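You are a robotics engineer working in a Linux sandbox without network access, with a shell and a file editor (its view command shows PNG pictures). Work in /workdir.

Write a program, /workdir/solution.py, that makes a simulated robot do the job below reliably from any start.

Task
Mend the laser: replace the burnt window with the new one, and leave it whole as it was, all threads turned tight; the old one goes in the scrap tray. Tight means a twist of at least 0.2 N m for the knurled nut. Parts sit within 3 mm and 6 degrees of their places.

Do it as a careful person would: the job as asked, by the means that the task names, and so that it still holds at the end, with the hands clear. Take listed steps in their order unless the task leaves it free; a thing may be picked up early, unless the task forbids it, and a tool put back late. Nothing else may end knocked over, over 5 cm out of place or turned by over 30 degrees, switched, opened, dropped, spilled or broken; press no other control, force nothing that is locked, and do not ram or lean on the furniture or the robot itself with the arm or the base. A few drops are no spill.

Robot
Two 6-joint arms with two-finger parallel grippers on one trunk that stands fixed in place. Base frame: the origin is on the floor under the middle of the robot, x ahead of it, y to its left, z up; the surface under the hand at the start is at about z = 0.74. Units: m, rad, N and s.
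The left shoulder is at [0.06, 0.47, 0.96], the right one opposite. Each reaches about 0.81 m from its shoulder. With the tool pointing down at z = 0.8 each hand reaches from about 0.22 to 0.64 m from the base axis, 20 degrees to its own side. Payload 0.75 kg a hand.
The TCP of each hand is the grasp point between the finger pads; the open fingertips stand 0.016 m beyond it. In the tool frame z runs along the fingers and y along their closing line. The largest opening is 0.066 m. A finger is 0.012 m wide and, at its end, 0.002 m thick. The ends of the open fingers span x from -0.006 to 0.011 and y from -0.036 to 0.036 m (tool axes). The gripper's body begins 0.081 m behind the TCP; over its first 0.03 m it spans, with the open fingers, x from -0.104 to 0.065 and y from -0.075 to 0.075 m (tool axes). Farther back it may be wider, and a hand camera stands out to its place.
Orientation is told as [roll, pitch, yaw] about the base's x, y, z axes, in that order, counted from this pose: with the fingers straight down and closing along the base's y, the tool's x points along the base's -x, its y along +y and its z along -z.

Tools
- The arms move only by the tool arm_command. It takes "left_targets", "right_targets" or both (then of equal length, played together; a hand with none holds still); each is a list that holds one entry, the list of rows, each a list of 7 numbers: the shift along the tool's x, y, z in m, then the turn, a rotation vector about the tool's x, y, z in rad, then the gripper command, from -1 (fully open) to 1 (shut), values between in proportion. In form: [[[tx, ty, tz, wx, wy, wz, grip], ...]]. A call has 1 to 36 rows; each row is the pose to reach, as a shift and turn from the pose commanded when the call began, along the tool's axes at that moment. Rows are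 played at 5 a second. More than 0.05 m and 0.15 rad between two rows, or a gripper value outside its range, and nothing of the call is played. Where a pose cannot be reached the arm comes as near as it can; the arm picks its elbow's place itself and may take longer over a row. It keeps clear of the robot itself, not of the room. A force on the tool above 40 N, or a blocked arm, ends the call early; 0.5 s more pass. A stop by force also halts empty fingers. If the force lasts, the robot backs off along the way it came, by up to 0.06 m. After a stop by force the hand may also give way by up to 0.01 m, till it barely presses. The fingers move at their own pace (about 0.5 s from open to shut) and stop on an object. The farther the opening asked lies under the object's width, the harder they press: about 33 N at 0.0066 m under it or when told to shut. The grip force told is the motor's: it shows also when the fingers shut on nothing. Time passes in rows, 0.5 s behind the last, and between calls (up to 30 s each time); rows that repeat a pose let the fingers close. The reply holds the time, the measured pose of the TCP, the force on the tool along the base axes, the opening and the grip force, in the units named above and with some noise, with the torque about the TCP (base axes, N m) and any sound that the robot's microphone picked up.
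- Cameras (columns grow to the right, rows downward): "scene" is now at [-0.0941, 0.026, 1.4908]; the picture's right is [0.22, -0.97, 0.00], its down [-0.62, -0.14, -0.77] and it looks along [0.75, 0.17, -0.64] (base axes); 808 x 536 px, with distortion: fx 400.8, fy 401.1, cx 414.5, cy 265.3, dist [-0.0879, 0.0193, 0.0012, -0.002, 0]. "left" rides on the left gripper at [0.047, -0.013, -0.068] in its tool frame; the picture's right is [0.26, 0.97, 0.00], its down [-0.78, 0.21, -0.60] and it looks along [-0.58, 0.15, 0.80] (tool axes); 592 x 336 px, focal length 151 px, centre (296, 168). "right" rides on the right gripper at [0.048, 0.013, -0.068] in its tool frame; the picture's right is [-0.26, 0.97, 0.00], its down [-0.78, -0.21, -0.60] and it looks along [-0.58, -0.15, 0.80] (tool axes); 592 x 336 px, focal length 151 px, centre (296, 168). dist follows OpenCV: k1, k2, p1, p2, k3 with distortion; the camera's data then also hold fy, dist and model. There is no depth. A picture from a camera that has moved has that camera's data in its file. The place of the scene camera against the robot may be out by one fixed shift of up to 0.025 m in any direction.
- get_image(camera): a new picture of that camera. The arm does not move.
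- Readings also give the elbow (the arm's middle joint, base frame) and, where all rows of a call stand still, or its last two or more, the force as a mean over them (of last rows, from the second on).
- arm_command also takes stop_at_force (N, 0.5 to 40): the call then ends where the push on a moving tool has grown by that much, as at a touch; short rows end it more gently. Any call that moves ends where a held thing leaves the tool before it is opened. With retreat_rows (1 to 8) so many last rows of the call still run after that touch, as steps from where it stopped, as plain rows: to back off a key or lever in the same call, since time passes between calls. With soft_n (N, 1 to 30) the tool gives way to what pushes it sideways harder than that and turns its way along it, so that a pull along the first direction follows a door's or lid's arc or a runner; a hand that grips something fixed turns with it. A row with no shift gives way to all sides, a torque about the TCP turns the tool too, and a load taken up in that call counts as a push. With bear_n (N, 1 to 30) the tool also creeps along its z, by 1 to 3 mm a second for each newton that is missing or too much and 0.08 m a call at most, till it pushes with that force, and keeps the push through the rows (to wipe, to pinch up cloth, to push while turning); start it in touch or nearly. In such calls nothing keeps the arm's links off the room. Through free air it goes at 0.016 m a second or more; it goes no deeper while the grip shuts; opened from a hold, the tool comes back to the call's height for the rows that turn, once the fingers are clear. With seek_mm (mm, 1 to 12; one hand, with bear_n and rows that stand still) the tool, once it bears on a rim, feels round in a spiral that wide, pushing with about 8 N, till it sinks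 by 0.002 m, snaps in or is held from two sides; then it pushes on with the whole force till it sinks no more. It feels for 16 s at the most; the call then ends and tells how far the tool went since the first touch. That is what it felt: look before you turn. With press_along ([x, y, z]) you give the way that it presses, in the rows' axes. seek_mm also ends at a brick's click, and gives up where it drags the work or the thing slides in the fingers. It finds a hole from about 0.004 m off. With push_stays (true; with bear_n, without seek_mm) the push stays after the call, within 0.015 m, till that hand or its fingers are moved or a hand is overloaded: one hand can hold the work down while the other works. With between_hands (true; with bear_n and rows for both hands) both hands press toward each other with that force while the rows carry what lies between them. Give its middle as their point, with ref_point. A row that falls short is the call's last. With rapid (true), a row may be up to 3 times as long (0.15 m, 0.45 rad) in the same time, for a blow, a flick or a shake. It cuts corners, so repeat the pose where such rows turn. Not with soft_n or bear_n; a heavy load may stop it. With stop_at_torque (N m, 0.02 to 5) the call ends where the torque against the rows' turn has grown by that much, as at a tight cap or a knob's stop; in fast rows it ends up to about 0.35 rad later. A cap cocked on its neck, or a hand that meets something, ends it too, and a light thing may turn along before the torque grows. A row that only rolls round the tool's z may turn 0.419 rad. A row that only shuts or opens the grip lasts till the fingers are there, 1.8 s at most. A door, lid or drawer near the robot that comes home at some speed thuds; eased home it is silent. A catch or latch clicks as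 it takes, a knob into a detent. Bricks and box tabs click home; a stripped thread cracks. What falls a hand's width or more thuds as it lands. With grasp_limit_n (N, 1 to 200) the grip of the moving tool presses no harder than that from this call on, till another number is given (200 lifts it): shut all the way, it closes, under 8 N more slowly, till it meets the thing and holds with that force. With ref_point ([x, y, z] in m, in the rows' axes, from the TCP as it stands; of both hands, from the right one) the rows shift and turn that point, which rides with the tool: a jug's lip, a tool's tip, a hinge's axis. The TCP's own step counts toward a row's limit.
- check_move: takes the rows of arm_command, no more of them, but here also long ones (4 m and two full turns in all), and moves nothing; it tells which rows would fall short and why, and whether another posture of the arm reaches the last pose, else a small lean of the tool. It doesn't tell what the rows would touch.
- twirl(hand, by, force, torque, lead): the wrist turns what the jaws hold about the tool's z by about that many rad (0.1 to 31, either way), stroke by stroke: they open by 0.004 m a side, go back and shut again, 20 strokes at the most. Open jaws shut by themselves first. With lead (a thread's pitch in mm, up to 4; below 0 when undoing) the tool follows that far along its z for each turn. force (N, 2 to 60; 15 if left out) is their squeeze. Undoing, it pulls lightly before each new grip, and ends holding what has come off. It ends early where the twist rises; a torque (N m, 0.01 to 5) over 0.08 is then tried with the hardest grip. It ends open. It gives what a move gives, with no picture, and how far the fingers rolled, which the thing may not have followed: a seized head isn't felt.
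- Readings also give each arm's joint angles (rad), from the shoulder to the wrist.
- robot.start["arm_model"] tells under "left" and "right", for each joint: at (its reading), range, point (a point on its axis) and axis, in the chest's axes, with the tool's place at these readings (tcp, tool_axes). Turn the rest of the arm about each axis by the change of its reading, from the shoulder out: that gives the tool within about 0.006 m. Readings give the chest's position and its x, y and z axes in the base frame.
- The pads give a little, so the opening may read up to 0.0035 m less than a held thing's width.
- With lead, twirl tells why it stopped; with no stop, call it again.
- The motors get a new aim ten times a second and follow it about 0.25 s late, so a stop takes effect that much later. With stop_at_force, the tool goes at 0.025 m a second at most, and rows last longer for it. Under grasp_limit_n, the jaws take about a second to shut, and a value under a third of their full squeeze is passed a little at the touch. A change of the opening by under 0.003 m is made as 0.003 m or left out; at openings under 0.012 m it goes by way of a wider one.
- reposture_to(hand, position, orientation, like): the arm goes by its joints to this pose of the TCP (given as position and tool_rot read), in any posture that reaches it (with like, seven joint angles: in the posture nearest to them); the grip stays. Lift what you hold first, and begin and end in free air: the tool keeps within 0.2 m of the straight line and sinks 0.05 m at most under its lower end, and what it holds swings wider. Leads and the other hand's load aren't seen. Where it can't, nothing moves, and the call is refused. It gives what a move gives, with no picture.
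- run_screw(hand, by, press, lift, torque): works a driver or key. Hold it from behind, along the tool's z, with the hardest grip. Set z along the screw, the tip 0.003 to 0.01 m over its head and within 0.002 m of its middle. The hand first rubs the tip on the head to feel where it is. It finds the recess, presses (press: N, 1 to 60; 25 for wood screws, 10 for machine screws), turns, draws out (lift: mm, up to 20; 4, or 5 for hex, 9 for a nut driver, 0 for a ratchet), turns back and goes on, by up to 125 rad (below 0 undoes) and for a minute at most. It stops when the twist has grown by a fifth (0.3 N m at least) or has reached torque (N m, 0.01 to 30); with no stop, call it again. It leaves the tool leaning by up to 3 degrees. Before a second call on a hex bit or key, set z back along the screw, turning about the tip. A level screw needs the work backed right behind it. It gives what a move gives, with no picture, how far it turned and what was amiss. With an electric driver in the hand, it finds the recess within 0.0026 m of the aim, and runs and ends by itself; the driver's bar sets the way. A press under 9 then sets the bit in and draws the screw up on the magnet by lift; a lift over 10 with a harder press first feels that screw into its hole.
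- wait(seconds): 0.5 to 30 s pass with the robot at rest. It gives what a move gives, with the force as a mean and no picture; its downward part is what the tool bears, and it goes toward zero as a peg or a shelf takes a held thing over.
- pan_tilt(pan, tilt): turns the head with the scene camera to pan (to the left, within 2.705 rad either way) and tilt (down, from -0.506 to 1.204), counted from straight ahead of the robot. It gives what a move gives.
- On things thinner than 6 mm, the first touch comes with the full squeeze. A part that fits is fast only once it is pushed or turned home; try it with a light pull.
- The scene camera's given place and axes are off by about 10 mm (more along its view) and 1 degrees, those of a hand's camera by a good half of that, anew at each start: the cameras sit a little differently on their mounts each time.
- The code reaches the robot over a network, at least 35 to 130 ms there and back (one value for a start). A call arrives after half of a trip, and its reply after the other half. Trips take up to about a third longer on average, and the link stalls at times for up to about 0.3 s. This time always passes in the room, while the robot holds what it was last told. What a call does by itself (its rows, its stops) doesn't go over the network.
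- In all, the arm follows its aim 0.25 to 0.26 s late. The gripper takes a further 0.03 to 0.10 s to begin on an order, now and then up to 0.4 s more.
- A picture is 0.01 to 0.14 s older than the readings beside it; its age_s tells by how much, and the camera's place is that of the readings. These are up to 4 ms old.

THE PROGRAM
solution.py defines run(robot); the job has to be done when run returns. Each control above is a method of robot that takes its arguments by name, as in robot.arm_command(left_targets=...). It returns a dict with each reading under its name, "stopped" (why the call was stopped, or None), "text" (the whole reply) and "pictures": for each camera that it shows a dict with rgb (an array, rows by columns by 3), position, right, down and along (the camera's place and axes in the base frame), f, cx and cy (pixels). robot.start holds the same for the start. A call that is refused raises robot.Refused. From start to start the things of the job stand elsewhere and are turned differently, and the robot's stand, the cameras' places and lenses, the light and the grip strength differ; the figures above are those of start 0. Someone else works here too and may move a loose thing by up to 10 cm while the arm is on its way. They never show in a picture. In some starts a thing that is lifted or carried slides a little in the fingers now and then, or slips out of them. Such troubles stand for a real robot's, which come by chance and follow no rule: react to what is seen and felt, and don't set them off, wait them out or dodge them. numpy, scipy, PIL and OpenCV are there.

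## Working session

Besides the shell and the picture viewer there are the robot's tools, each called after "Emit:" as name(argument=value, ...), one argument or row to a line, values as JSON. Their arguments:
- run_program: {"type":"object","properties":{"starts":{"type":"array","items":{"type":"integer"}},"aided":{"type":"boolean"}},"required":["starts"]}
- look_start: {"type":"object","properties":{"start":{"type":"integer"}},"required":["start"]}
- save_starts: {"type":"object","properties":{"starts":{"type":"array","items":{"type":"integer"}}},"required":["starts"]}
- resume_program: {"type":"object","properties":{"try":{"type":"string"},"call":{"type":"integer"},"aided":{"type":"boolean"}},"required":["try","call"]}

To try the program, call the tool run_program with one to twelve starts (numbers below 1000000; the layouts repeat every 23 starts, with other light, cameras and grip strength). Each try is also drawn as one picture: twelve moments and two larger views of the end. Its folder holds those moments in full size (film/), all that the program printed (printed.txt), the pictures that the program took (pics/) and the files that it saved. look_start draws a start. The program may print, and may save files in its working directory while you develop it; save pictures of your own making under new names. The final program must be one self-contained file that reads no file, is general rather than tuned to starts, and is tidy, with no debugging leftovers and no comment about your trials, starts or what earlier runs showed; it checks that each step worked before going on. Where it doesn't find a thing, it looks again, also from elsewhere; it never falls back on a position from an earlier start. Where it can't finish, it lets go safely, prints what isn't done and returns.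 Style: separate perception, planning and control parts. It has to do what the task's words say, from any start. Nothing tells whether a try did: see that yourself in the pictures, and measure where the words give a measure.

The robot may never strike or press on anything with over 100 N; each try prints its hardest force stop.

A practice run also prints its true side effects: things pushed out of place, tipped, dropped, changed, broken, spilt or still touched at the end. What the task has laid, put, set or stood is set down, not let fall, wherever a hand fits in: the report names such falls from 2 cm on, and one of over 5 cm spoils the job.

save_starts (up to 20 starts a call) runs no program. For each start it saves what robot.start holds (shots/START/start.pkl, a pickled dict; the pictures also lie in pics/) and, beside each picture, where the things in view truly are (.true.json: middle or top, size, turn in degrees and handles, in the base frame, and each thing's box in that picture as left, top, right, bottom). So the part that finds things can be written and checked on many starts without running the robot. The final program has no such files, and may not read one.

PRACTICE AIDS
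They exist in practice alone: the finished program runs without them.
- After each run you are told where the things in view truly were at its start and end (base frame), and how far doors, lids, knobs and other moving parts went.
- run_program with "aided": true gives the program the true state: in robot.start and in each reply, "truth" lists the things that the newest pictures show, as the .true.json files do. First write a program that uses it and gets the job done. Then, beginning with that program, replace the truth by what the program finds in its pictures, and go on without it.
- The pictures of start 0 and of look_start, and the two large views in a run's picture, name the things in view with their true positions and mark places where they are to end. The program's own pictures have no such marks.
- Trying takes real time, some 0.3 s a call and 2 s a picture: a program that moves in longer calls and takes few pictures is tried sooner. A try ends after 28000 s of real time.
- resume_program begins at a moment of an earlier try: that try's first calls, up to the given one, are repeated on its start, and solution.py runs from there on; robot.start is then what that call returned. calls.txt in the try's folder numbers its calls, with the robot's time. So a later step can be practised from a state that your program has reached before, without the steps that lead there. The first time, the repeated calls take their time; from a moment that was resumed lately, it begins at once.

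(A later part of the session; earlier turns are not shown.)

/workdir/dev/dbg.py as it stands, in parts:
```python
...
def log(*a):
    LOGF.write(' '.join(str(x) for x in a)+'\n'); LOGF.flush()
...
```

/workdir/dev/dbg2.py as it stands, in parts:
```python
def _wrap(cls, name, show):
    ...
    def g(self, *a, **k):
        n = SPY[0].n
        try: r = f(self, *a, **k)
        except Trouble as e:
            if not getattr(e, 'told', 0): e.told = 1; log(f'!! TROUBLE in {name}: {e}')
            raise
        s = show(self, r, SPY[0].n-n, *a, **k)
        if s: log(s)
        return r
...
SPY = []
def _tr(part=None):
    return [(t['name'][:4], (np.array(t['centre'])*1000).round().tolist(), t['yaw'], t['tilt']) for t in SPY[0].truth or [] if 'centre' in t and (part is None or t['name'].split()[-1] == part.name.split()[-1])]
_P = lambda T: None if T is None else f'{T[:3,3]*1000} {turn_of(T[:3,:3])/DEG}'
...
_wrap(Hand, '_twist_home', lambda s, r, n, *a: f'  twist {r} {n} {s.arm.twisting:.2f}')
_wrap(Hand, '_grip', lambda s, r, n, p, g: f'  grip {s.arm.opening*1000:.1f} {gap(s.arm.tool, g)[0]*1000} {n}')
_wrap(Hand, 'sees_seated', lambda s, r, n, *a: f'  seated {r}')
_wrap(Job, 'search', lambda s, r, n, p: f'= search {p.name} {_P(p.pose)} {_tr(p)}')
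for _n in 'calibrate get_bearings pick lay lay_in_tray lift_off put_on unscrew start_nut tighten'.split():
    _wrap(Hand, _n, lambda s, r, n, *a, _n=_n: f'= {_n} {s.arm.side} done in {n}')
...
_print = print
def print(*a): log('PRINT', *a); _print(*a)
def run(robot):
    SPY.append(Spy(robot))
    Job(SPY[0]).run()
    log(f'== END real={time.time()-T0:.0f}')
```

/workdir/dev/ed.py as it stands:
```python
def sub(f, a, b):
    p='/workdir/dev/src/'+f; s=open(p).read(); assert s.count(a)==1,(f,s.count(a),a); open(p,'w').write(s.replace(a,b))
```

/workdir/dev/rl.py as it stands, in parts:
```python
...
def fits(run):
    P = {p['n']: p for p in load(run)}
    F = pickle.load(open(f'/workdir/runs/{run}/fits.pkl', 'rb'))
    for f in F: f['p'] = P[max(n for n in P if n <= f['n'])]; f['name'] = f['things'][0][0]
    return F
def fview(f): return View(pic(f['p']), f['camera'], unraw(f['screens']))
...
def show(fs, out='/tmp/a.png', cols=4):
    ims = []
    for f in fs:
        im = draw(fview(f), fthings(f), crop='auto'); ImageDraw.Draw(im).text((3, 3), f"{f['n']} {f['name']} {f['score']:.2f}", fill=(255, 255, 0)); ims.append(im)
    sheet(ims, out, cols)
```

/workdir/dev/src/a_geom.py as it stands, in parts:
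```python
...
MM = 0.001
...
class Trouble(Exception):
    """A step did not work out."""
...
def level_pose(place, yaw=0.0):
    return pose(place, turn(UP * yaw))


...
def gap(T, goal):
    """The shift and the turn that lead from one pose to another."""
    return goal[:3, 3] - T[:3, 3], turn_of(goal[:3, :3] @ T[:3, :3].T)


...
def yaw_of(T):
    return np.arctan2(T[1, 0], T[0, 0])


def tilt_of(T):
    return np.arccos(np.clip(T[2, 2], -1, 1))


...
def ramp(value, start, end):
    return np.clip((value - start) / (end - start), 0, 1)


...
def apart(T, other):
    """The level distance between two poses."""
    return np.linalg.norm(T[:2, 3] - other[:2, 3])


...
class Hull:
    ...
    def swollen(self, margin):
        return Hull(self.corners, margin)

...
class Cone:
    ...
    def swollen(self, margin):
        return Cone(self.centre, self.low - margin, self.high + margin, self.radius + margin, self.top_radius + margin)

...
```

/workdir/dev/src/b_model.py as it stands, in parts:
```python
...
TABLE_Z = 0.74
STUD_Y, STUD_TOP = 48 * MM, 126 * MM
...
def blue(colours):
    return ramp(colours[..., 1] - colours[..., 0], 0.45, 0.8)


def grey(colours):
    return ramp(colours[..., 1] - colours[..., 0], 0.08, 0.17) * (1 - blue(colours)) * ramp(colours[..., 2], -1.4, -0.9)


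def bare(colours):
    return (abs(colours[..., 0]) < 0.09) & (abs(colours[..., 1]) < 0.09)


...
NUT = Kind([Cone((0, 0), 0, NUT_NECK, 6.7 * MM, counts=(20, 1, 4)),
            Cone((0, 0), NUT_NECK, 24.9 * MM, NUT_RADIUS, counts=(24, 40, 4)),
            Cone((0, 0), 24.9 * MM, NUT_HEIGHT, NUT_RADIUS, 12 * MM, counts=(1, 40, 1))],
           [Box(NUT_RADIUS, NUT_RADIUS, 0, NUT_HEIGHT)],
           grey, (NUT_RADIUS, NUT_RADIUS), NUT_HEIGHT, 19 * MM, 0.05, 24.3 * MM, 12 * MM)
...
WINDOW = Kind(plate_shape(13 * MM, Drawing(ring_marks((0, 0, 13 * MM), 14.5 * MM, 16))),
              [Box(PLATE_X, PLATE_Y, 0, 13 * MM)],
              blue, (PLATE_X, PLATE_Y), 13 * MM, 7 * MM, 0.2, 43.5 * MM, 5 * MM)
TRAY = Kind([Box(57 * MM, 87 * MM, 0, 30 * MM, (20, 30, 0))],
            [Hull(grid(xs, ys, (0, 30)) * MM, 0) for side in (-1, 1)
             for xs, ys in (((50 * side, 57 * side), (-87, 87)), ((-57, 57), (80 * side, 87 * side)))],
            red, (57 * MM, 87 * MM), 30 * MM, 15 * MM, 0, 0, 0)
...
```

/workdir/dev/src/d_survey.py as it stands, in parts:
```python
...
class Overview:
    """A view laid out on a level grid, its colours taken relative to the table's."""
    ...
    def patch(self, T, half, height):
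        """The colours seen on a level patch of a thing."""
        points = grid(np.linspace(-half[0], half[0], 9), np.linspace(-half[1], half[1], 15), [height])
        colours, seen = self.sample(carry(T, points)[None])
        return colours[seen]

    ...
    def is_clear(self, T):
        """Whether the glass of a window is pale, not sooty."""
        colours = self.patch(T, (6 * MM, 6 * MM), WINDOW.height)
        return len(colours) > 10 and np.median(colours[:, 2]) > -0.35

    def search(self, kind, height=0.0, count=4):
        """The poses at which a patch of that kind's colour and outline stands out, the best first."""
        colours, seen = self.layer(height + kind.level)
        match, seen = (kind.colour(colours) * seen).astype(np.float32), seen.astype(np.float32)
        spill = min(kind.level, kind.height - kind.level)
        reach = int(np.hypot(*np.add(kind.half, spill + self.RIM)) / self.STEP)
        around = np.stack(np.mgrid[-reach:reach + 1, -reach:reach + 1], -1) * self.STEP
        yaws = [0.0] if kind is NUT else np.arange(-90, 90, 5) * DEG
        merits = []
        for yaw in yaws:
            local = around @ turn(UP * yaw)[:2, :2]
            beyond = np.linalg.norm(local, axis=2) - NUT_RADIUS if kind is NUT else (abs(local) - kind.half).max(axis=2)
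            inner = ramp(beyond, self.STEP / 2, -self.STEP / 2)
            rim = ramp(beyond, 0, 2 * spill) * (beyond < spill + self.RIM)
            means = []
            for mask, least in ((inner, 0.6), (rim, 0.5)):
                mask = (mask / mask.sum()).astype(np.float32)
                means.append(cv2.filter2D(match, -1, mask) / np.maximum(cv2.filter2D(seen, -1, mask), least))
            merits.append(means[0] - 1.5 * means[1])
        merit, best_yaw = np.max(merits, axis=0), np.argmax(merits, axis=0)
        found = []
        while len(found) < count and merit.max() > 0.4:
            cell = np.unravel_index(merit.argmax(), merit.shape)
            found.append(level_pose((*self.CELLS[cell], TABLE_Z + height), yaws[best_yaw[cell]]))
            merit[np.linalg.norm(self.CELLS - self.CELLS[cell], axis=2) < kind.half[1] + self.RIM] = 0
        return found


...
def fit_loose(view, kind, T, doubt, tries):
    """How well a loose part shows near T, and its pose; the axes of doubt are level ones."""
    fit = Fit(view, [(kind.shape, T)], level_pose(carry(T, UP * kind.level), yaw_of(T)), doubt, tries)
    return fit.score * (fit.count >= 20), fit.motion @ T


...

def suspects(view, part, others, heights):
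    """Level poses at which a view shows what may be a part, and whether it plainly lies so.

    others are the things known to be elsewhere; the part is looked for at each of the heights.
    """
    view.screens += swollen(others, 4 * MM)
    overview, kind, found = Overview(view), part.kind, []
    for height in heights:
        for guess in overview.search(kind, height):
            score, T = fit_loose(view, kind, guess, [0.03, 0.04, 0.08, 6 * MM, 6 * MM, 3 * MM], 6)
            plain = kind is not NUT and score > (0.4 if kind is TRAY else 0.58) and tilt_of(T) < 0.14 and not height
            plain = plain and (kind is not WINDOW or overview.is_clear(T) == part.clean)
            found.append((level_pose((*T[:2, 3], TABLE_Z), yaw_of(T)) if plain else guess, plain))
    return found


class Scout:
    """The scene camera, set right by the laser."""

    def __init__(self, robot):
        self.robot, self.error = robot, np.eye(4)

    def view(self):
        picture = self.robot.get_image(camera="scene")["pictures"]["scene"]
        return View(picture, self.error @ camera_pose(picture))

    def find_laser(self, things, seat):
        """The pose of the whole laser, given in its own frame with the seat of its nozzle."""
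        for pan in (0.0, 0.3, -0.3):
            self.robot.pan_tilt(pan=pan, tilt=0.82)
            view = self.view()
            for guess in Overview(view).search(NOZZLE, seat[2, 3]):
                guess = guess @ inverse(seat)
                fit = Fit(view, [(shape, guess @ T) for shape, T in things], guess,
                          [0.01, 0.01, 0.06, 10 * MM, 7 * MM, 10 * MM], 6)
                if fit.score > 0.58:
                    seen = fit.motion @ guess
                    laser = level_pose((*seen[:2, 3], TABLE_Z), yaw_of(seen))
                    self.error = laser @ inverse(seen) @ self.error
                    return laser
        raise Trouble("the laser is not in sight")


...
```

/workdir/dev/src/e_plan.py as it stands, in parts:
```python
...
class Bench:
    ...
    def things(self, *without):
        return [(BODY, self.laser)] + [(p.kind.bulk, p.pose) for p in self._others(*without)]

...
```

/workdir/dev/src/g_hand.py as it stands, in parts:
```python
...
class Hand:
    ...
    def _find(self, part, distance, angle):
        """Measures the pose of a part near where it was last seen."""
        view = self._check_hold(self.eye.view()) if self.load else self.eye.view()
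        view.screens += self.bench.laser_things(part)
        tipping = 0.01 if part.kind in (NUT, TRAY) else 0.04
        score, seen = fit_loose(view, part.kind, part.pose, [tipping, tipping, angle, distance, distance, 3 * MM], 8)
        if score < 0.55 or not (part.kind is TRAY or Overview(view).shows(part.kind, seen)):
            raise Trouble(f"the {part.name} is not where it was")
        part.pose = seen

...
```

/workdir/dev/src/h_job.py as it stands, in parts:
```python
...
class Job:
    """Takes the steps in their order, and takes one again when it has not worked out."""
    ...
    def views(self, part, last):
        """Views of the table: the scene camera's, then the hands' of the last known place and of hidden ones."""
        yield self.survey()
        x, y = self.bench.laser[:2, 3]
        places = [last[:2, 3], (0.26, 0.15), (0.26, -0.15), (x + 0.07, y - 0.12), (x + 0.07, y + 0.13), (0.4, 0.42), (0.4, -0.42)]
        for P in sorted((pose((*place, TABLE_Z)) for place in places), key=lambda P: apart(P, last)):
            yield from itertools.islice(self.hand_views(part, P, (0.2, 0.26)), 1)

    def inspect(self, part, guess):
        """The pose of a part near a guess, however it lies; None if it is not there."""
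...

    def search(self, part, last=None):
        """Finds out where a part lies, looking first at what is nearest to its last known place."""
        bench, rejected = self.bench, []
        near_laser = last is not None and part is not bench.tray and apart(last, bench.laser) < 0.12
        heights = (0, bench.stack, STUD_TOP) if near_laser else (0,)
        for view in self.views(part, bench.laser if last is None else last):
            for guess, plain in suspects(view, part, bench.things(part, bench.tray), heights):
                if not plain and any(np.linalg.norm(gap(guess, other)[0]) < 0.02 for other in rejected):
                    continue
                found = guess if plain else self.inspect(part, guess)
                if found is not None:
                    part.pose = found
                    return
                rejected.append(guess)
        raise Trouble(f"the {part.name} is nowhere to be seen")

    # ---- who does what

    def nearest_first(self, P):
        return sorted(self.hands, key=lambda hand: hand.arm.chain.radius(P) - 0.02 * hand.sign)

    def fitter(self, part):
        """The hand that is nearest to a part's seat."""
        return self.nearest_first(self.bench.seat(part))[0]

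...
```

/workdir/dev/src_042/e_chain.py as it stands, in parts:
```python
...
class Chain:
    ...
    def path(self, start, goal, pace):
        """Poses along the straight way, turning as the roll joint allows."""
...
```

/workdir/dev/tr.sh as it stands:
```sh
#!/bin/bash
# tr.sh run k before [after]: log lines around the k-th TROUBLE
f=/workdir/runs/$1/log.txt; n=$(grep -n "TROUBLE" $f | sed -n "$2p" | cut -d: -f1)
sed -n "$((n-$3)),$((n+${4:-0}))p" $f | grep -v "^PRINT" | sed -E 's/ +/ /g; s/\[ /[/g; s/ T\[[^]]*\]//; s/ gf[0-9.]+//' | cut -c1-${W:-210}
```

```bash
cd /workdir; grep -n "'_grip'\|'search'\|'inspect'\|calibrate get" dev/dbg*.py | cut -c1-150; python3 - <<'EOF'
for p in ('/workdir/dev/dbg.py','/workdir/dev/dbg2.py'):
    s=open(p).read()
    s=s.replace("_wrap(Hand, '_grip', lambda s, r, n, p, g:", "_wrap(Hand, '_grip', lambda s, r, n, p, g, o:")
    s=s.replace("_wrap(Job, 'search', lambda s, r, n, p:", "_wrap(Job, 'inspect', lambda s, r, n, p, g: f'= inspect {_P(g)} -> {_P(r)} {_tr(p)}')\n_wrap(Job, 'search', lambda s, r, n, p, *a:")
    s=s.replace("'calibrate get_bearings pick lay", "'calibrate get_bearings drag pick lay")
    s=s.replace("        s = show(self, r, SPY[0].n-n, *a, **k)\n", "        try: s = show(self, r, SPY[0].n-n, *a, **k)\n        except Exception as e: s = f'SHOWFAIL {name} {e}'\n")
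    s=s.replace("    Job(SPY[0]).run()\n", "    try: (MAIN if 'MAIN' in globals() else Job.run)(Job(SPY[0]))\n    except Exception:\n        import traceback; t = traceback.format_exc(); log(t); _print('CRASH', t[-300:])\n")
    open(p,'w').write(s)
EOF
grep -n "'_grip'\|'search'\|'inspect'\|calibrate get\|SHOWFAIL\|CRASH\|_p2" dev/dbg*.py | cut -c1-130; W=230 dev/tr.sh 044_start274 1 14 75 | grep -v "^#.* arm\|settle" | cut -c1-200
```

```text
dev/dbg2.py:27:_wrap(Hand, '_grip', lambda s, r, n, p, g: f'  grip {s.arm.opening*1000:.1f} {gap(s.arm.tool, g)[0]*1000} {n}')
dev/dbg2.py:29:_wrap(Job, 'search', lambda s, r, n, p: f'= search {p.name} {_P(p.pose)} {_tr(p)}')
dev/dbg2.py:30:for _n in 'calibrate get_bearings pick lay lay_in_tray lift_off put_on unscrew start_nut tighten'.split():
dev/dbg2.py:11:        except Exception as e: s = f'SHOWFAIL {name} {e}'
dev/dbg2.py:28:_wrap(Hand, '_grip', lambda s, r, n, p, g, o: f'  grip {s.arm.opening*1000:.1f} {gap(s.arm.tool, g)[0]*1000} {n}')
dev/dbg2.py:30:_wrap(Job, 'inspect', lambda s, r, n, p, g: f'= inspect {_P(g)} -> {_P(r)} {_tr(p)}')
dev/dbg2.py:31:_wrap(Job, 'search', lambda s, r, n, p, *a: f'= search {p.name} {_P(p.pose)} {_tr(p)}')
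dev/dbg2.py:32:for _n in 'calibrate get_bearings drag pick lay lay_in_tray lift_off put_on unscrew start_nut tighten'.split():
dev/dbg2.py:56:def _p2(job, name, step, part):
dev/dbg2.py:60:Job.persist = _p2
dev/dbg2.py:69:        import traceback; t = traceback.format_exc(); log(t); _print('CRASH', t[-300:])
#128 image left
 fit 0.77 83 [-0.1 0. -0. ] [-0. -0.2 0.2]
 held [383.1 288.1 773.3] [-0.3 -0.4 0. ] in [-0.8 0.1 27.6] [('knur', [383.0, 286.0, 787.0], 94.0, 1), ('knur', [493.0, 62.0, 868.0], -90.0, 0)]
 touch -0.8 2
#134 image left
 fit 0.53 101 [0. -0. -0.] [-0.7 0.8 -2.1]
!! TROUBLE in _find: the left nut is not where it was
#140 image scene
 fit 0.66 150 [-3. 2. -2.3] [-6. 1.1 -3. ]
= search scrap tray [497.5 384.3 740. ] [0. 0. -2.4] [('scra', [498.0, 380.0, 755.0], -90.0, 0)]
#141 image scene
 fit 0.78 112 [0.2 -0.2 0. ] [-2.9 -0.7 -0.7]
 fit 0.56 87 [0. -1.7 -0. ] [-2.5 -0.5 0.6]
 fit 0.63 43 [-0. 0.4 0. ] [1. 5.9 0.2]
 fit 0.54 109 [0.2 -0.3 0. ] [-10. -1.4 -1.9]
#145 image left
 fit 0.71 100 [0.1 -0.1 -0. ] [0.1 -1.1 -2.3]
 fit 0.46 79 [-0.2 -0.1 -0. ] [-1.3 1.7 1.7]
 fit 0.33 109 [-0.7 -0.1 6.7] [-1. 1.4 -1.1]
 fit 0.40 109 [-0.5 -0. 3. ] [0. 3.4 -0.9]
 fit 0.25 107 [-0.2 0. -9.5] [-0. 0.6 -0.7]
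 fit 0.30 112 [0.8 0.1 4.7] [-1.4 -4.4 -1.6]
 fit 0.21 95 [0.7 -0. -4.1] [1. -2.2 0.3]
 fit 0.32 101 [0. 0. 13.5] [2.5 -1.8 -0.9]
 fit 0.39 99 [0.9 0.1 5.1] [1.2 -2.3 -1.2]
 fit 0.44 99 [0.6 0. 1.6] [0. -3.1 -0.6]
 fit 0.34 99 [1. -0.1 -7.4] [-1.4 -3. -0.3]
 fit 0.23 100 [0.6 -0. -2. ] [-2.9 -3.3 0.5]
 fit 0.20 124 [-0.3 -0. 2.6] [0.9 -4.9 -0.7]
 fit 0.24 105 [0. -0. -4.5] [-2.8 -3.3 -0.4]
```

```bash
cd /workdir; cat > /tmp/v.py <<'EOF'
exec(open('/workdir/dev/rl.py').read())
F=fits('044_start274')
a=[f for f in F if f['n']==134]+[f for f in F if f['n']==141]+[f for f in F if f['n']==145][:3]
show(a,'/tmp/a.png')
EOF
python3 /tmp/v.py
```

```text
(no output)
```

View /tmp/a.png

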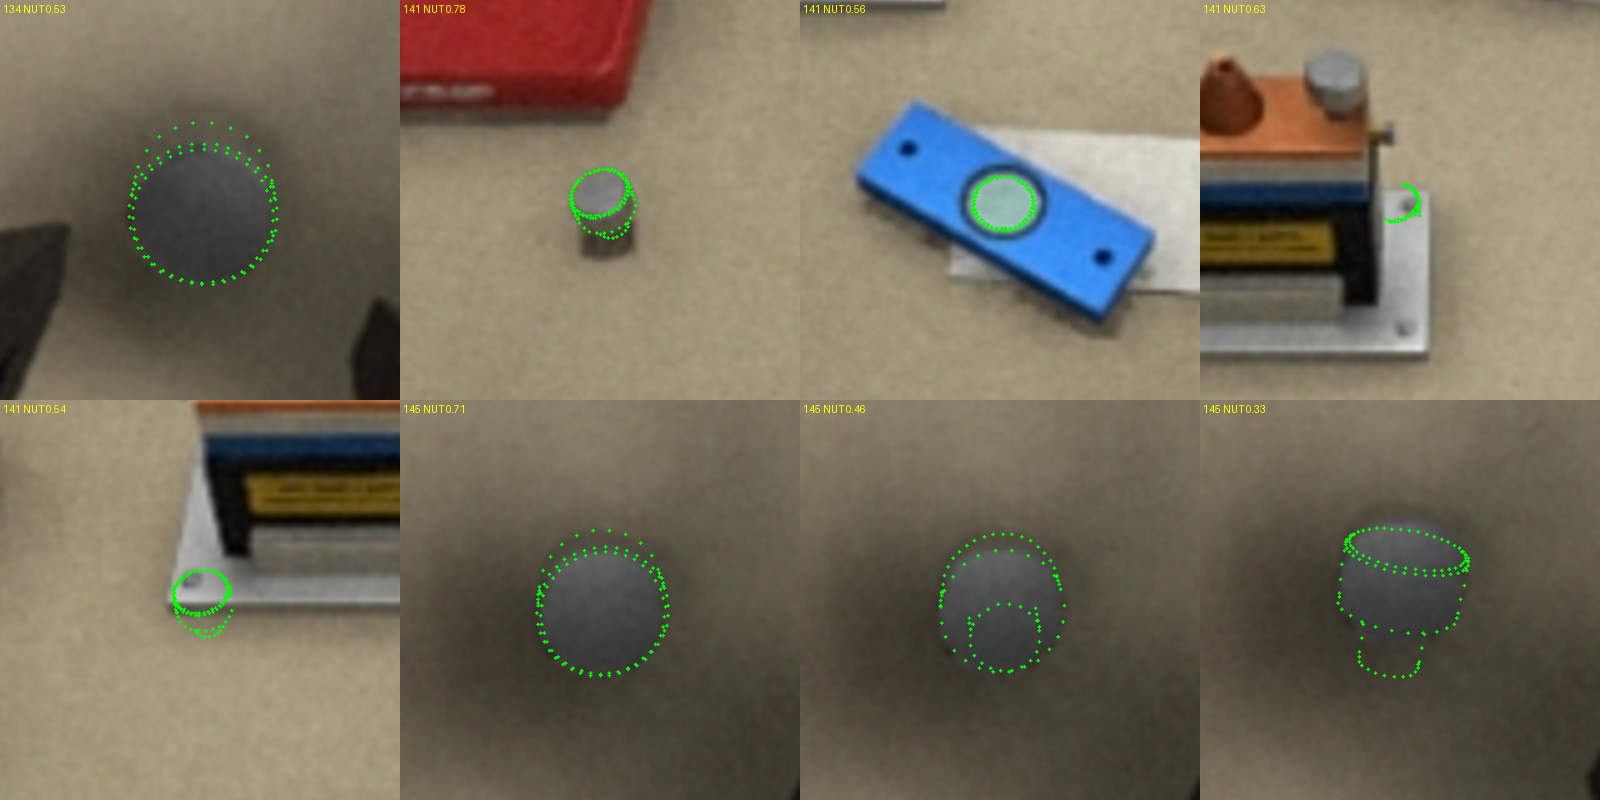

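```bash
cd /workdir; cat > /tmp/v.py <<'EOF'
exec(open('/workdir/dev/rl.py').read())
out={}
for run in sorted(glob.glob('/workdir/runs/042_start*')):
    run=os.path.basename(run); F=fits(run); seen={}
    for f in F:
        nm=f['name']
        if nm not in ('NUT','BLOCK','WINDOW') or len(f['things'])>1 or f['score']<0.5: continue
        T=f['motion']@f['things'][0][1]
        if T[2,3]>0.75: continue
        seen[nm]=seen.get(nm,0)+1
        if seen[nm]>7: continue
        o=Overview(fview(f)); k=globals()[nm]
        c=o.patch(T,(6*MM,6*MM),k.height) if nm=='WINDOW' else o.patch(T,np.array(k.half)*.7,k.level)
        if len(c)>10: out.setdefault(nm,[]).append([*np.median(c,axis=0), f['score'], k.colour(c).mean() if nm!='WINDOW' else grey(c).mean()])
for k,v in out.items():
    v=np.array(v)
    if k=='WINDOW':
        print('burnt',(v[:,2]<-.35).sum(), v[v[:,2]<-.35][:8]); v=v[v[:,2]>-.35]
    print(k,len(v)); print(np.percentile(v,[0,5,50,95,100],axis=0))
EOF
python3 /tmp/v.py
```

```text
burnt 14 [[ 0.06  0.06 -0.66  0.78  0.17]
 [ 0.05  0.06 -0.7   0.89  0.2 ]
 [ 0.06  0.05 -0.67  0.8   0.16]
 [ 0.06  0.07 -0.69  0.88  0.19]
 [ 0.11 -0.05 -0.9   0.67  0.  ]
 [ 0.06  0.04 -0.55  0.71  0.1 ]
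 [ 0.07  0.05 -0.71  0.8   0.12]
 [ 0.06  0.05 -0.79  0.85  0.17]]
WINDOW 61
[[-0.32  0.13 -0.33  0.61  0.91]
 [-0.32  0.13 -0.29  0.75  0.94]
 [-0.3   0.14  0.09  0.86  1.  ]
 [-0.28  0.15  0.21  0.93  1.  ]
 [-0.27  0.16  0.25  0.95  1.  ]]
NUT 62
[[-0.09  0.11 -0.93  0.51  0.53]
 [-0.08  0.15 -0.77  0.62  0.95]
 [-0.08  0.17 -0.34  0.78  0.97]
 [-0.06  0.19  0.25  0.83  1.  ]
 [-0.03  0.19  0.31  0.86  1.  ]]
BLOCK 32
[[-0.08  0.17 -0.05  0.83  0.82]
 [-0.08  0.17 -0.    0.84  0.83]
 [-0.08  0.18  0.14  0.91  0.84]
 [-0.07  0.18  0.24  0.94  0.86]
 [-0.05  0.19  0.24  0.96  0.87]]
```

```bash
cd /workdir; cat > /tmp/e4.py <<'EOF'
exec(open('/workdir/dev/ed.py').read())
def between(f, a, b, new):
    p = '/workdir/dev/src/' + f; s = open(p).read()
    i = s.index(a); j = s.index(b, i)
    open(p, 'w').write(s[:i] + new + s[j:])
between('b_model.py', 'def grey(colours):', 'def bare(', '''def glassy(colours):
    return ramp(colours[..., 0], -0.15, -0.22)


def grey(colours):
    steel = ramp(colours[..., 1] - colours[..., 0], 0.08, 0.17) * ramp(colours[..., 2], -1.4, -0.9)
    return steel * (1 - blue(colours)) * (1 - glassy(colours))


''')
sub('d_survey.py', '''"""Whether the glass of a window is pale, not sooty."""''', '''"""Whether a window shows the green of clear glass, not soot."""''')
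sub('d_survey.py', '''np.median(colours[:, 2]) > -0.35''', '''glassy(colours).mean() > 0.5''')
between('d_survey.py', 'def suspects(', 'class Scout:', '''def suspects(view, part, others, heights, last):
    """Level poses at which a view shows what may be a part, and whether it plainly lies so.

    others are the things known to be elsewhere. The part is looked for at each
    of the heights; good likenesses near its last known place come first.
    """
    view.screens += swollen(others, 4 * MM)
    overview, kind, found = Overview(view), part.kind, []
    for height in heights:
        for guess in overview.search(kind, height):
            score, T = fit_loose(view, kind, guess, [0.03, 0.04, 0.08, 6 * MM, 6 * MM, 3 * MM], 6)
            plain = kind is not NUT and score > (0.4 if kind is TRAY else 0.58) and tilt_of(T) < 0.14 and not height
            plain = plain and (kind is not WINDOW or overview.is_clear(T) == part.clean)
            guess = level_pose((*T[:2, 3], TABLE_Z), yaw_of(T)) if plain else guess
            found.append((apart(guess, last) - 0.3 * score - plain, guess, plain))
    return [suspect[1:] for suspect in sorted(found, key=lambda suspect: suspect[0])]


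''')
between('h_job.py', '    def search(self', '    # ---- who does', '''    def search(self, part, last=None):
        """Finds out where a part lies; one that was lost over the laser may lie on top of that."""
        bench, rejected = self.bench, []
        heights = (0, bench.stack, STUD_TOP) if last is not None and apart(last, bench.laser) < 0.12 else (0,)
        last = bench.laser if last is None else last
        for view in self.views(part, last):
            for guess, plain in suspects(view, part, bench.things(part, bench.tray), heights, last):
                in_the_air = guess[2, 3] > TABLE_Z and apart(guess, bench.laser) > 0.075
                if in_the_air or not plain and any(np.linalg.norm(gap(guess, other)[0]) < 0.02 for other in rejected):
                    continue
                found = guess if plain else self.inspect(part, guess)
                if found is not None:
                    part.pose = found
                    return
                rejected.append(guess)
        raise Trouble(f"the {part.name} is nowhere to be seen")

''')
sub('g_hand.py', '''if score < 0.55 or not (part.kind is TRAY''', '''if score < (0.4 if part.kind is NUT else 0.52) or not (part.kind is TRAY''')
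EOF
python3 /tmp/e4.py; dev/mk.sh; python3 dev/t_plan.py 2 0,11,20 | cut -c1-200;  dev/mk.sh dev/dbg.py dev/dbg2.py
```

```text
0 e[-2.  5.] e[ 6. -1.] | r [ 556. -144.]-45 lean[0. 0.] al4 > l[400. 440.]90 r[ 340. -150.]-90 l[320. 320.]0 l[330. 140.]0 | l [300. -30.]-180 lean[-25.  -0.] al-7 5s
INSPECT new window [ 393. -183.]30
11 e[-4.  6.] e[4. 0.] | r [ 393. -183.]30 lean[-25.  -0.] al-7 > l[440. 440.]90 r[ 450. -300.]-90 l[320. 320.]0 l[330. 140.]0 | l [300. -30.]-0 lean[-25.   0.] al7 5s
20 e[-2.  2.] e[ 1. -1.] > l[510. 250.]90 l[270. 160.]90 l[330. 330.]0 l[340. 160.]0 | l [313. -14.]-48 lean[-25.  -0.] al-7 5s
```

Emit:
run_program(
  starts=[234,237,243,249,252,118,123,132,273,270,255,274],
  aided=true,
)

```text
start 234: the program ran to its end; ended at 1384 s after 778 calls; force stops 1, the hardest at 40 N; side effects: none; picture: runs/045_start234/film.png
truly, at the start (base frame, m): new window middle [0.439, -0.178, 0.75], turned 43.0 degrees; air jet block middle [0.443, 0.01, 0.84], turned -90.0 degrees; copper nozzle middle [0.443, 0.01, 0.865], turned -90.0 degrees; knurled nut middle [0.443, 0.058, 0.868], turned -90.0 degrees; knurled nut middle [0.443, -0.038, 0.868], turned -90.0 degrees; burnt window middle [0.443, 0.01, 0.826], turned -90.0 degrees; scrap tray top [0.448, 0.28, 0.744], turned -90.0 degrees; clean pad middle [0.429, -0.265, 0.742], turned -99.0 degrees; scrap tray middle [0.448, 0.28, 0.755], turned -90.0 degrees
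truly, at the end (base frame, m): new window middle [0.444, 0.009, 0.826], turned -90.0 degrees; air jet block middle [0.444, 0.009, 0.84], turned -90.0 degrees; copper nozzle middle [0.442, 0.009, 0.865], turned -90.0 degrees; knurled nut middle [0.443, 0.058, 0.868], turned 28.0 degrees; knurled nut middle [0.443, -0.038, 0.868], turned 24.0 degrees; burnt window middle [0.451, 0.28, 0.75], turned -90.0 degrees; scrap tray top [0.448, 0.28, 0.744], turned -90.0 degrees; scrap tray middle [0.448, 0.28, 0.755], turned -90.0 degrees; clean pad middle [0.429, -0.265, 0.742], turned -99.0 degrees
The laser is mended, and the burnt window lies in the scrap tray.

start 237: the program ran to its end; ended at 1363 s after 758 calls; force stops 1, the hardest at 40 N; side effects: none; picture: runs/045_start237/film.png
truly, at the start (base frame, m): new window middle [0.509, -0.223, 0.75], turned -152.0 degrees; air jet block middle [0.443, 0.01, 0.84], turned -90.0 degrees; copper nozzle middle [0.443, 0.01, 0.865], turned -90.0 degrees; knurled nut middle [0.443, 0.058, 0.868], turned -90.0 degrees; knurled nut middle [0.443, -0.038, 0.868], turned -90.0 degrees; burnt window middle [0.443, 0.01, 0.826], turned -90.0 degrees; scrap tray top [0.448, 0.28, 0.744], turned -90.0 degrees; clean pad middle [0.523, -0.177, 0.742], turned -89.0 degrees; scrap tray middle [0.448, 0.28, 0.755], turned -90.0 degrees
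truly, at the end (base frame, m): new window middle [0.444, 0.009, 0.826], turned 90.0 degrees; air jet block middle [0.444, 0.009, 0.84], turned -90.0 degrees; copper nozzle middle [0.444, 0.009, 0.865], turned -90.0 degrees; knurled nut middle [0.443, 0.058, 0.868], turned 87.0 degrees; knurled nut middle [0.443, -0.038, 0.868], turned 25.0 degrees; burnt window middle [0.449, 0.284, 0.75], turned -89.0 degrees; scrap tray top [0.448, 0.28, 0.744], turned -90.0 degrees; scrap tray middle [0.448, 0.28, 0.755], turned -90.0 degrees
Could not yet take off the nozzle: the left arm did not get through.
Could not yet take off the nozzle: it slipped out of the fingers.
The laser is mended, and the burnt window lies in the scrap tray.

start 243: the program ran to its end; ended at 1479 s after 828 calls; force stops 1, the hardest at 40 N; side effects: none; picture: runs/045_start243/film.png
truly, at the start (base frame, m): new window middle [0.403, -0.287, 0.75], turned 90.0 degrees; air jet block middle [0.443, 0.01, 0.84], turned -90.0 degrees; copper nozzle middle [0.443, 0.01, 0.865], turned -90.0 degrees; knurled nut middle [0.443, 0.058, 0.868], turned -90.0 degrees; knurled nut middle [0.443, -0.038, 0.868], turned -90.0 degrees; burnt window middle [0.443, 0.01, 0.826], turned -90.0 degrees; scrap tray top [0.448, 0.28, 0.744], turned -90.0 degrees; scrap tray middle [0.448, 0.28, 0.755], turned -90.0 degrees; clean pad middle [0.362, -0.259, 0.742], turned -77.0 degrees; leaflet middle [0.697, -0.018, 0.873], turned -74.0 degrees
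truly, at the end (base frame, m): new window middle [0.444, 0.009, 0.826], turned 90.0 degrees; air jet block middle [0.444, 0.009, 0.84], turned -90.0 degrees; copper nozzle middle [0.444, 0.011, 0.865], turned -90.0 degrees; knurled nut middle [0.443, 0.058, 0.868], turned 24.0 degrees; knurled nut middle [0.443, -0.038, 0.868], turned 27.0 degrees; burnt window middle [0.453, 0.28, 0.75], turned -90.0 degrees; scrap tray top [0.448, 0.28, 0.744], turned -90.0 degrees; clean pad middle [0.362, -0.259, 0.742], turned -77.0 degrees; scrap tray middle [0.448, 0.28, 0.755], turned -90.0 degrees
Could not yet put on the nozzle: the left arm did not get through.
Could not yet put on the nozzle: the nozzle is not where it was.
The laser is mended, and the burnt window lies in the scrap tray.

start 249: the program ran to its end; ended at 1388 s after 774 calls; force stops 0; side effects: none; picture: runs/045_start249/film.png
truly, at the start (base frame, m): new window middle [0.292, -0.016, 0.746], turned -58.0 degrees; air jet block middle [0.443, 0.01, 0.84], turned -90.0 degrees; copper nozzle middle [0.443, 0.01, 0.865], turned -90.0 degrees; knurled nut middle [0.443, 0.058, 0.868], turned -90.0 degrees; knurled nut middle [0.443, -0.038, 0.868], turned -90.0 degrees; burnt window middle [0.443, 0.01, 0.826], turned -90.0 degrees; scrap tray top [0.448, 0.28, 0.744], turned -90.0 degrees; clean pad middle [0.428, -0.24, 0.742], turned -90.0 degrees; scrap tray middle [0.448, 0.28, 0.755], turned -90.0 degrees
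truly, at the end (base frame, m): new window middle [0.443, 0.01, 0.826], turned 90.0 degrees; air jet block middle [0.444, 0.01, 0.84], turned -90.0 degrees; copper nozzle middle [0.444, 0.009, 0.865], turned -90.0 degrees; knurled nut middle [0.443, 0.058, 0.868], turned -59.0 degrees; knurled nut middle [0.443, -0.038, 0.868], turned 31.0 degrees; burnt window middle [0.449, 0.281, 0.75], turned -90.0 degrees; scrap tray top [0.448, 0.28, 0.744], turned -90.0 degrees; scrap tray middle [0.448, 0.28, 0.755], turned -90.0 degrees; clean pad middle [0.428, -0.24, 0.742], turned -90.0 degrees
The laser is mended, and the burnt window lies in the scrap tray.

start 252: the program ran to its end; ended at 1364 s after 745 calls; force stops 0; side effects: none; picture: runs/045_start252/film.png
truly, at the start (base frame, m): new window middle [0.438, -0.294, 0.75], turned 135.0 degrees; air jet block middle [0.443, 0.01, 0.84], turned -90.0 degrees; copper nozzle middle [0.443, 0.01, 0.865], turned -90.0 degrees; knurled nut middle [0.443, 0.058, 0.868], turned -90.0 degrees; knurled nut middle [0.443, -0.038, 0.868], turned -90.0 degrees; burnt window middle [0.443, 0.01, 0.826], turned -90.0 degrees; scrap tray top [0.448, 0.28, 0.744], turned -90.0 degrees; clean pad middle [0.409, -0.257, 0.742], turned -104.0 degrees; scrap tray middle [0.448, 0.28, 0.755], turned -90.0 degrees
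truly, at the end (base frame, m): new window middle [0.444, 0.009, 0.826], turned 90.0 degrees; air jet block middle [0.444, 0.009, 0.84], turned -90.0 degrees; copper nozzle middle [0.444, 0.009, 0.865], turned -90.0 degrees; knurled nut middle [0.443, 0.058, 0.868], turned 25.0 degrees; knurled nut middle [0.443, -0.038, 0.868], turned 27.0 degrees; burnt window middle [0.449, 0.281, 0.75], turned -89.0 degrees; scrap tray top [0.447, 0.28, 0.744], turned -90.0 degrees; clean pad middle [0.409, -0.257, 0.742], turned -104.0 degrees; scrap tray middle [0.447, 0.28, 0.755], turned -90.0 degrees
The laser is mended, and the burnt window lies in the scrap tray.

start 118: the program ran to its end; ended at 932 s after 451 calls; force stops 1, the hardest at 40 N; side effects: none; picture: runs/045_start118/film.png
truly, at the start (base frame, m): new window middle [0.496, -0.105, 0.746], turned 8.0 degrees; air jet block middle [0.443, 0.01, 0.84], turned -90.0 degrees; copper nozzle middle [0.443, 0.01, 0.865], turned -90.0 degrees; knurled nut middle [0.443, 0.058, 0.868], turned -90.0 degrees; knurled nut middle [0.443, -0.038, 0.868], turned -90.0 degrees; burnt window middle [0.443, 0.01, 0.826], turned -90.0 degrees; scrap tray top [0.448, 0.28, 0.744], turned -90.0 degrees; clean pad middle [0.428, -0.24, 0.742], turned -90.0 degrees; scrap tray middle [0.448, 0.28, 0.755], turned -90.0 degrees
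truly, at the end (base frame, m): new window middle [0.3, -0.024, 0.746], turned 91.0 degrees; air jet block middle [0.235, -0.061, 0.747], turned 118.0 degrees; copper nozzle middle [0.34, 0.318, 0.758], turned -91.0 degrees; knurled nut middle [0.387, 0.142, 0.753], turned 102.0 degrees; knurled nut middle [0.338, -0.156, 0.753], turned -171.0 degrees; burnt window middle [0.444, 0.01, 0.826], turned -90.0 degrees; scrap tray top [0.448, 0.28, 0.744], turned -90.0 degrees; scrap tray middle [0.448, 0.28, 0.755], turned -90.0 degrees; clean pad middle [0.428, -0.24, 0.742], turned -90.0 degrees
Could not yet take off the air jet block: it slipped out of the fingers.
Could not yet take off the air jet block: the right arm did not get through.
Could not yet take off the air jet block: no hand can get at the air jet block.
Could not yet take off the air jet block: no hand can get at the air jet block.
Could not yet take off the air jet block: no hand can get at the air jet block.
Stopped: no hand can get at the air jet block. Not done: take off the air jet block; put the burnt window into the scrap tray; put on the new window; put on the air jet block; put on the nozzle; screw the left nut tight; screw the right nut tight; leave the burnt window in the scrap tray.

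start 123: the program ran to its end; ended at 1246 s after 605 calls; force stops 0; side effects: none; picture: runs/045_start123/film.png
truly, at the start (base frame, m): new window middle [0.517, -0.035, 0.746], turned 161.0 degrees; air jet block middle [0.443, 0.11, 0.84], turned -90.0 degrees; copper nozzle middle [0.443, 0.11, 0.865], turned -90.0 degrees; knurled nut middle [0.443, 0.158, 0.868], turned -90.0 degrees; knurled nut middle [0.443, 0.062, 0.868], turned -90.0 degrees; burnt window middle [0.443, 0.11, 0.826], turned -90.0 degrees; scrap tray top [0.448, 0.38, 0.744], turned -90.0 degrees; clean pad middle [0.428, -0.14, 0.742], turned -90.0 degrees; scrap tray middle [0.448, 0.38, 0.755], turned -90.0 degrees
truly, at the end (base frame, m): new window middle [0.444, 0.109, 0.826], turned -90.0 degrees; air jet block middle [0.444, 0.109, 0.84], turned -90.0 degrees; copper nozzle middle [0.311, 0.147, 0.762], turned -145.0 degrees; knurled nut middle [0.513, 0.253, 0.753], turned 96.0 degrees; knurled nut middle [0.254, 0.146, 0.753], turned 175.0 degrees; burnt window middle [0.447, 0.383, 0.75], turned -89.0 degrees; scrap tray top [0.448, 0.38, 0.744], turned -90.0 degrees; scrap tray middle [0.448, 0.38, 0.755], turned -90.0 degrees; clean pad middle [0.428, -0.14, 0.742], turned -90.0 degrees
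Could not yet put on the new window: the new window is not where it was.
Could not yet put on the nozzle: it slipped out of the fingers.
Could not yet put on the nozzle: no hand can get at the nozzle.
Could not yet put on the nozzle: no hand can get at the nozzle.
Could not yet put on the nozzle: no hand can get at the nozzle.
Could not yet put on the nozzle: no hand can get at the nozzle.
Stopped: no hand can get at the nozzle. Not done: put on the nozzle; screw the left nut tight; screw the right nut tight; leave the burnt window in the scrap tray.

start 132: the program ran to its end; ended at 1385 s after 763 calls; force stops 0; side effects: none; picture: runs/045_start132/film.png
truly, at the start (base frame, m): new window middle [0.321, -0.063, 0.75], turned 114.0 degrees; air jet block middle [0.443, 0.01, 0.84], turned -90.0 degrees; copper nozzle middle [0.443, 0.01, 0.865], turned -90.0 degrees; knurled nut middle [0.443, 0.058, 0.868], turned -90.0 degrees; knurled nut middle [0.443, -0.038, 0.868], turned -90.0 degrees; burnt window middle [0.443, 0.01, 0.826], turned -90.0 degrees; scrap tray top [0.448, 0.28, 0.744], turned -90.0 degrees; clean pad middle [0.321, -0.112, 0.742], turned -89.0 degrees; scrap tray middle [0.448, 0.28, 0.755], turned -90.0 degrees
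truly, at the end (base frame, m): new window middle [0.443, 0.009, 0.826], turned 90.0 degrees; air jet block middle [0.443, 0.009, 0.84], turned -90.0 degrees; copper nozzle middle [0.443, 0.009, 0.865], turned -91.0 degrees; knurled nut middle [0.443, 0.058, 0.868], turned 29.0 degrees; knurled nut middle [0.443, -0.038, 0.868], turned 28.0 degrees; burnt window middle [0.452, 0.278, 0.75], turned -91.0 degrees; scrap tray top [0.448, 0.28, 0.744], turned -90.0 degrees; scrap tray middle [0.448, 0.28, 0.755], turned -90.0 degrees
The laser is mended, and the burnt window lies in the scrap tray.

start 273: the program ran to its end; ended at 1173 s after 610 calls; force stops 0; side effects: none; picture: runs/045_start273/film.png
truly, at the start (base frame, m): new window middle [0.312, -0.013, 0.746], turned -138.0 degrees; air jet block middle [0.443, 0.11, 0.84], turned -90.0 degrees; copper nozzle middle [0.443, 0.11, 0.865], turned -90.0 degrees; knurled nut middle [0.443, 0.158, 0.868], turned -90.0 degrees; knurled nut middle [0.443, 0.062, 0.868], turned -90.0 degrees; burnt window middle [0.443, 0.11, 0.826], turned -90.0 degrees; scrap tray top [0.448, 0.38, 0.744], turned -90.0 degrees; clean pad middle [0.428, -0.14, 0.742], turned -90.0 degrees; scrap tray middle [0.448, 0.38, 0.755], turned -90.0 degrees; leaflet middle [0.684, -0.012, 0.873], turned -92.0 degrees
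truly, at the end (base frame, m): new window middle [0.443, 0.109, 0.826], turned 90.0 degrees; air jet block middle [0.444, 0.109, 0.84], turned -90.0 degrees; copper nozzle middle [0.443, 0.109, 0.865], turned -91.0 degrees; knurled nut middle [0.443, 0.158, 0.868], turned 30.0 degrees; knurled nut middle [0.443, 0.062, 0.868], turned 16.0 degrees; burnt window middle [0.45, 0.381, 0.75], turned -91.0 degrees; scrap tray top [0.448, 0.38, 0.744], turned -90.0 degrees; scrap tray middle [0.448, 0.38, 0.755], turned -90.0 degrees; clean pad middle [0.428, -0.14, 0.742], turned -90.0 degrees
The laser is mended, and the burnt window lies in the scrap tray.

start 270: the program ran to its end; ended at 1344 s after 727 calls; force stops 0; side effects: none; picture: runs/045_start270/film.png
truly, at the start (base frame, m): new window middle [0.321, -0.063, 0.75], turned 114.0 degrees; air jet block middle [0.443, 0.01, 0.84], turned -90.0 degrees; copper nozzle middle [0.443, 0.01, 0.865], turned -90.0 degrees; knurled nut middle [0.443, 0.058, 0.868], turned -90.0 degrees; knurled nut middle [0.443, -0.038, 0.868], turned -90.0 degrees; burnt window middle [0.443, 0.01, 0.826], turned -90.0 degrees; scrap tray top [0.448, 0.28, 0.744], turned -90.0 degrees; clean pad middle [0.321, -0.112, 0.742], turned -89.0 degrees; scrap tray middle [0.448, 0.28, 0.755], turned -90.0 degrees
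truly, at the end (base frame, m): new window middle [0.443, 0.009, 0.826], turned 90.0 degrees; air jet block middle [0.443, 0.009, 0.84], turned -90.0 degrees; copper nozzle middle [0.444, 0.009, 0.865], turned -90.0 degrees; knurled nut middle [0.443, 0.058, 0.868], turned 32.0 degrees; knurled nut middle [0.443, -0.038, 0.868], turned 27.0 degrees; burnt window middle [0.452, 0.277, 0.75], turned -91.0 degrees; scrap tray top [0.448, 0.28, 0.744], turned -90.0 degrees; scrap tray middle [0.448, 0.28, 0.755], turned -90.0 degrees
The laser is mended, and the burnt window lies in the scrap tray.

start 255: the program ran to its end; ended at 1407 s after 760 calls; force stops 0; side effects: none; picture: runs/045_start255/film.png
truly, at the start (base frame, m): new window middle [0.322, -0.173, 0.75], turned 57.0 degrees; air jet block middle [0.443, 0.01, 0.84], turned -90.0 degrees; copper nozzle middle [0.443, 0.01, 0.865], turned -90.0 degrees; knurled nut middle [0.443, 0.058, 0.868], turned -90.0 degrees; knurled nut middle [0.443, -0.038, 0.868], turned -90.0 degrees; burnt window middle [0.443, 0.01, 0.826], turned -90.0 degrees; scrap tray top [0.448, 0.28, 0.744], turned -90.0 degrees; clean pad middle [0.318, -0.115, 0.742], turned -92.0 degrees; scrap tray middle [0.448, 0.28, 0.755], turned -90.0 degrees
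truly, at the end (base frame, m): new window middle [0.444, 0.009, 0.826], turned 90.0 degrees; air jet block middle [0.444, 0.009, 0.84], turned -90.0 degrees; copper nozzle middle [0.444, 0.009, 0.865], turned -90.0 degrees; knurled nut middle [0.443, 0.058, 0.868], turned 70.0 degrees; knurled nut middle [0.443, -0.038, 0.868], turned 26.0 degrees; burnt window middle [0.45, 0.281, 0.75], turned -89.0 degrees; scrap tray top [0.448, 0.28, 0.744], turned -90.0 degrees; scrap tray middle [0.448, 0.28, 0.755], turned -90.0 degrees; clean pad middle [0.318, -0.115, 0.742], turned -92.0 degrees
The laser is mended, and the burnt window lies in the scrap tray.

start 274: the program ran to its end; ended at 1245 s after 697 calls; force stops 0; side effects: none; picture: runs/045_start274/film.png
truly, at the start (base frame, m): new window middle [0.333, -0.001, 0.75], turned -123.0 degrees; air jet block middle [0.493, 0.11, 0.84], turned -90.0 degrees; copper nozzle middle [0.493, 0.11, 0.865], turned -90.0 degrees; knurled nut middle [0.493, 0.158, 0.868], turned -90.0 degrees; knurled nut middle [0.493, 0.062, 0.868], turned -90.0 degrees; burnt window middle [0.493, 0.11, 0.826], turned -90.0 degrees; scrap tray top [0.498, 0.38, 0.744], turned -90.0 degrees; clean pad middle [0.337, -0.055, 0.742], turned -94.0 degrees; scrap tray middle [0.498, 0.38, 0.755], turned -90.0 degrees
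truly, at the end (base frame, m): new window middle [0.494, 0.109, 0.826], turned -90.0 degrees; air jet block middle [0.494, 0.109, 0.84], turned -90.0 degrees; copper nozzle middle [0.494, 0.109, 0.865], turned -90.0 degrees; knurled nut middle [0.493, 0.158, 0.868], turned 35.0 degrees; knurled nut middle [0.493, 0.062, 0.868], turned 58.0 degrees; burnt window middle [0.499, 0.381, 0.75], turned -90.0 degrees; scrap tray top [0.498, 0.38, 0.744], turned -90.0 degrees; scrap tray middle [0.498, 0.38, 0.755], turned -90.0 degrees
The laser is mended, and the burnt window lies in the scrap tray.
```

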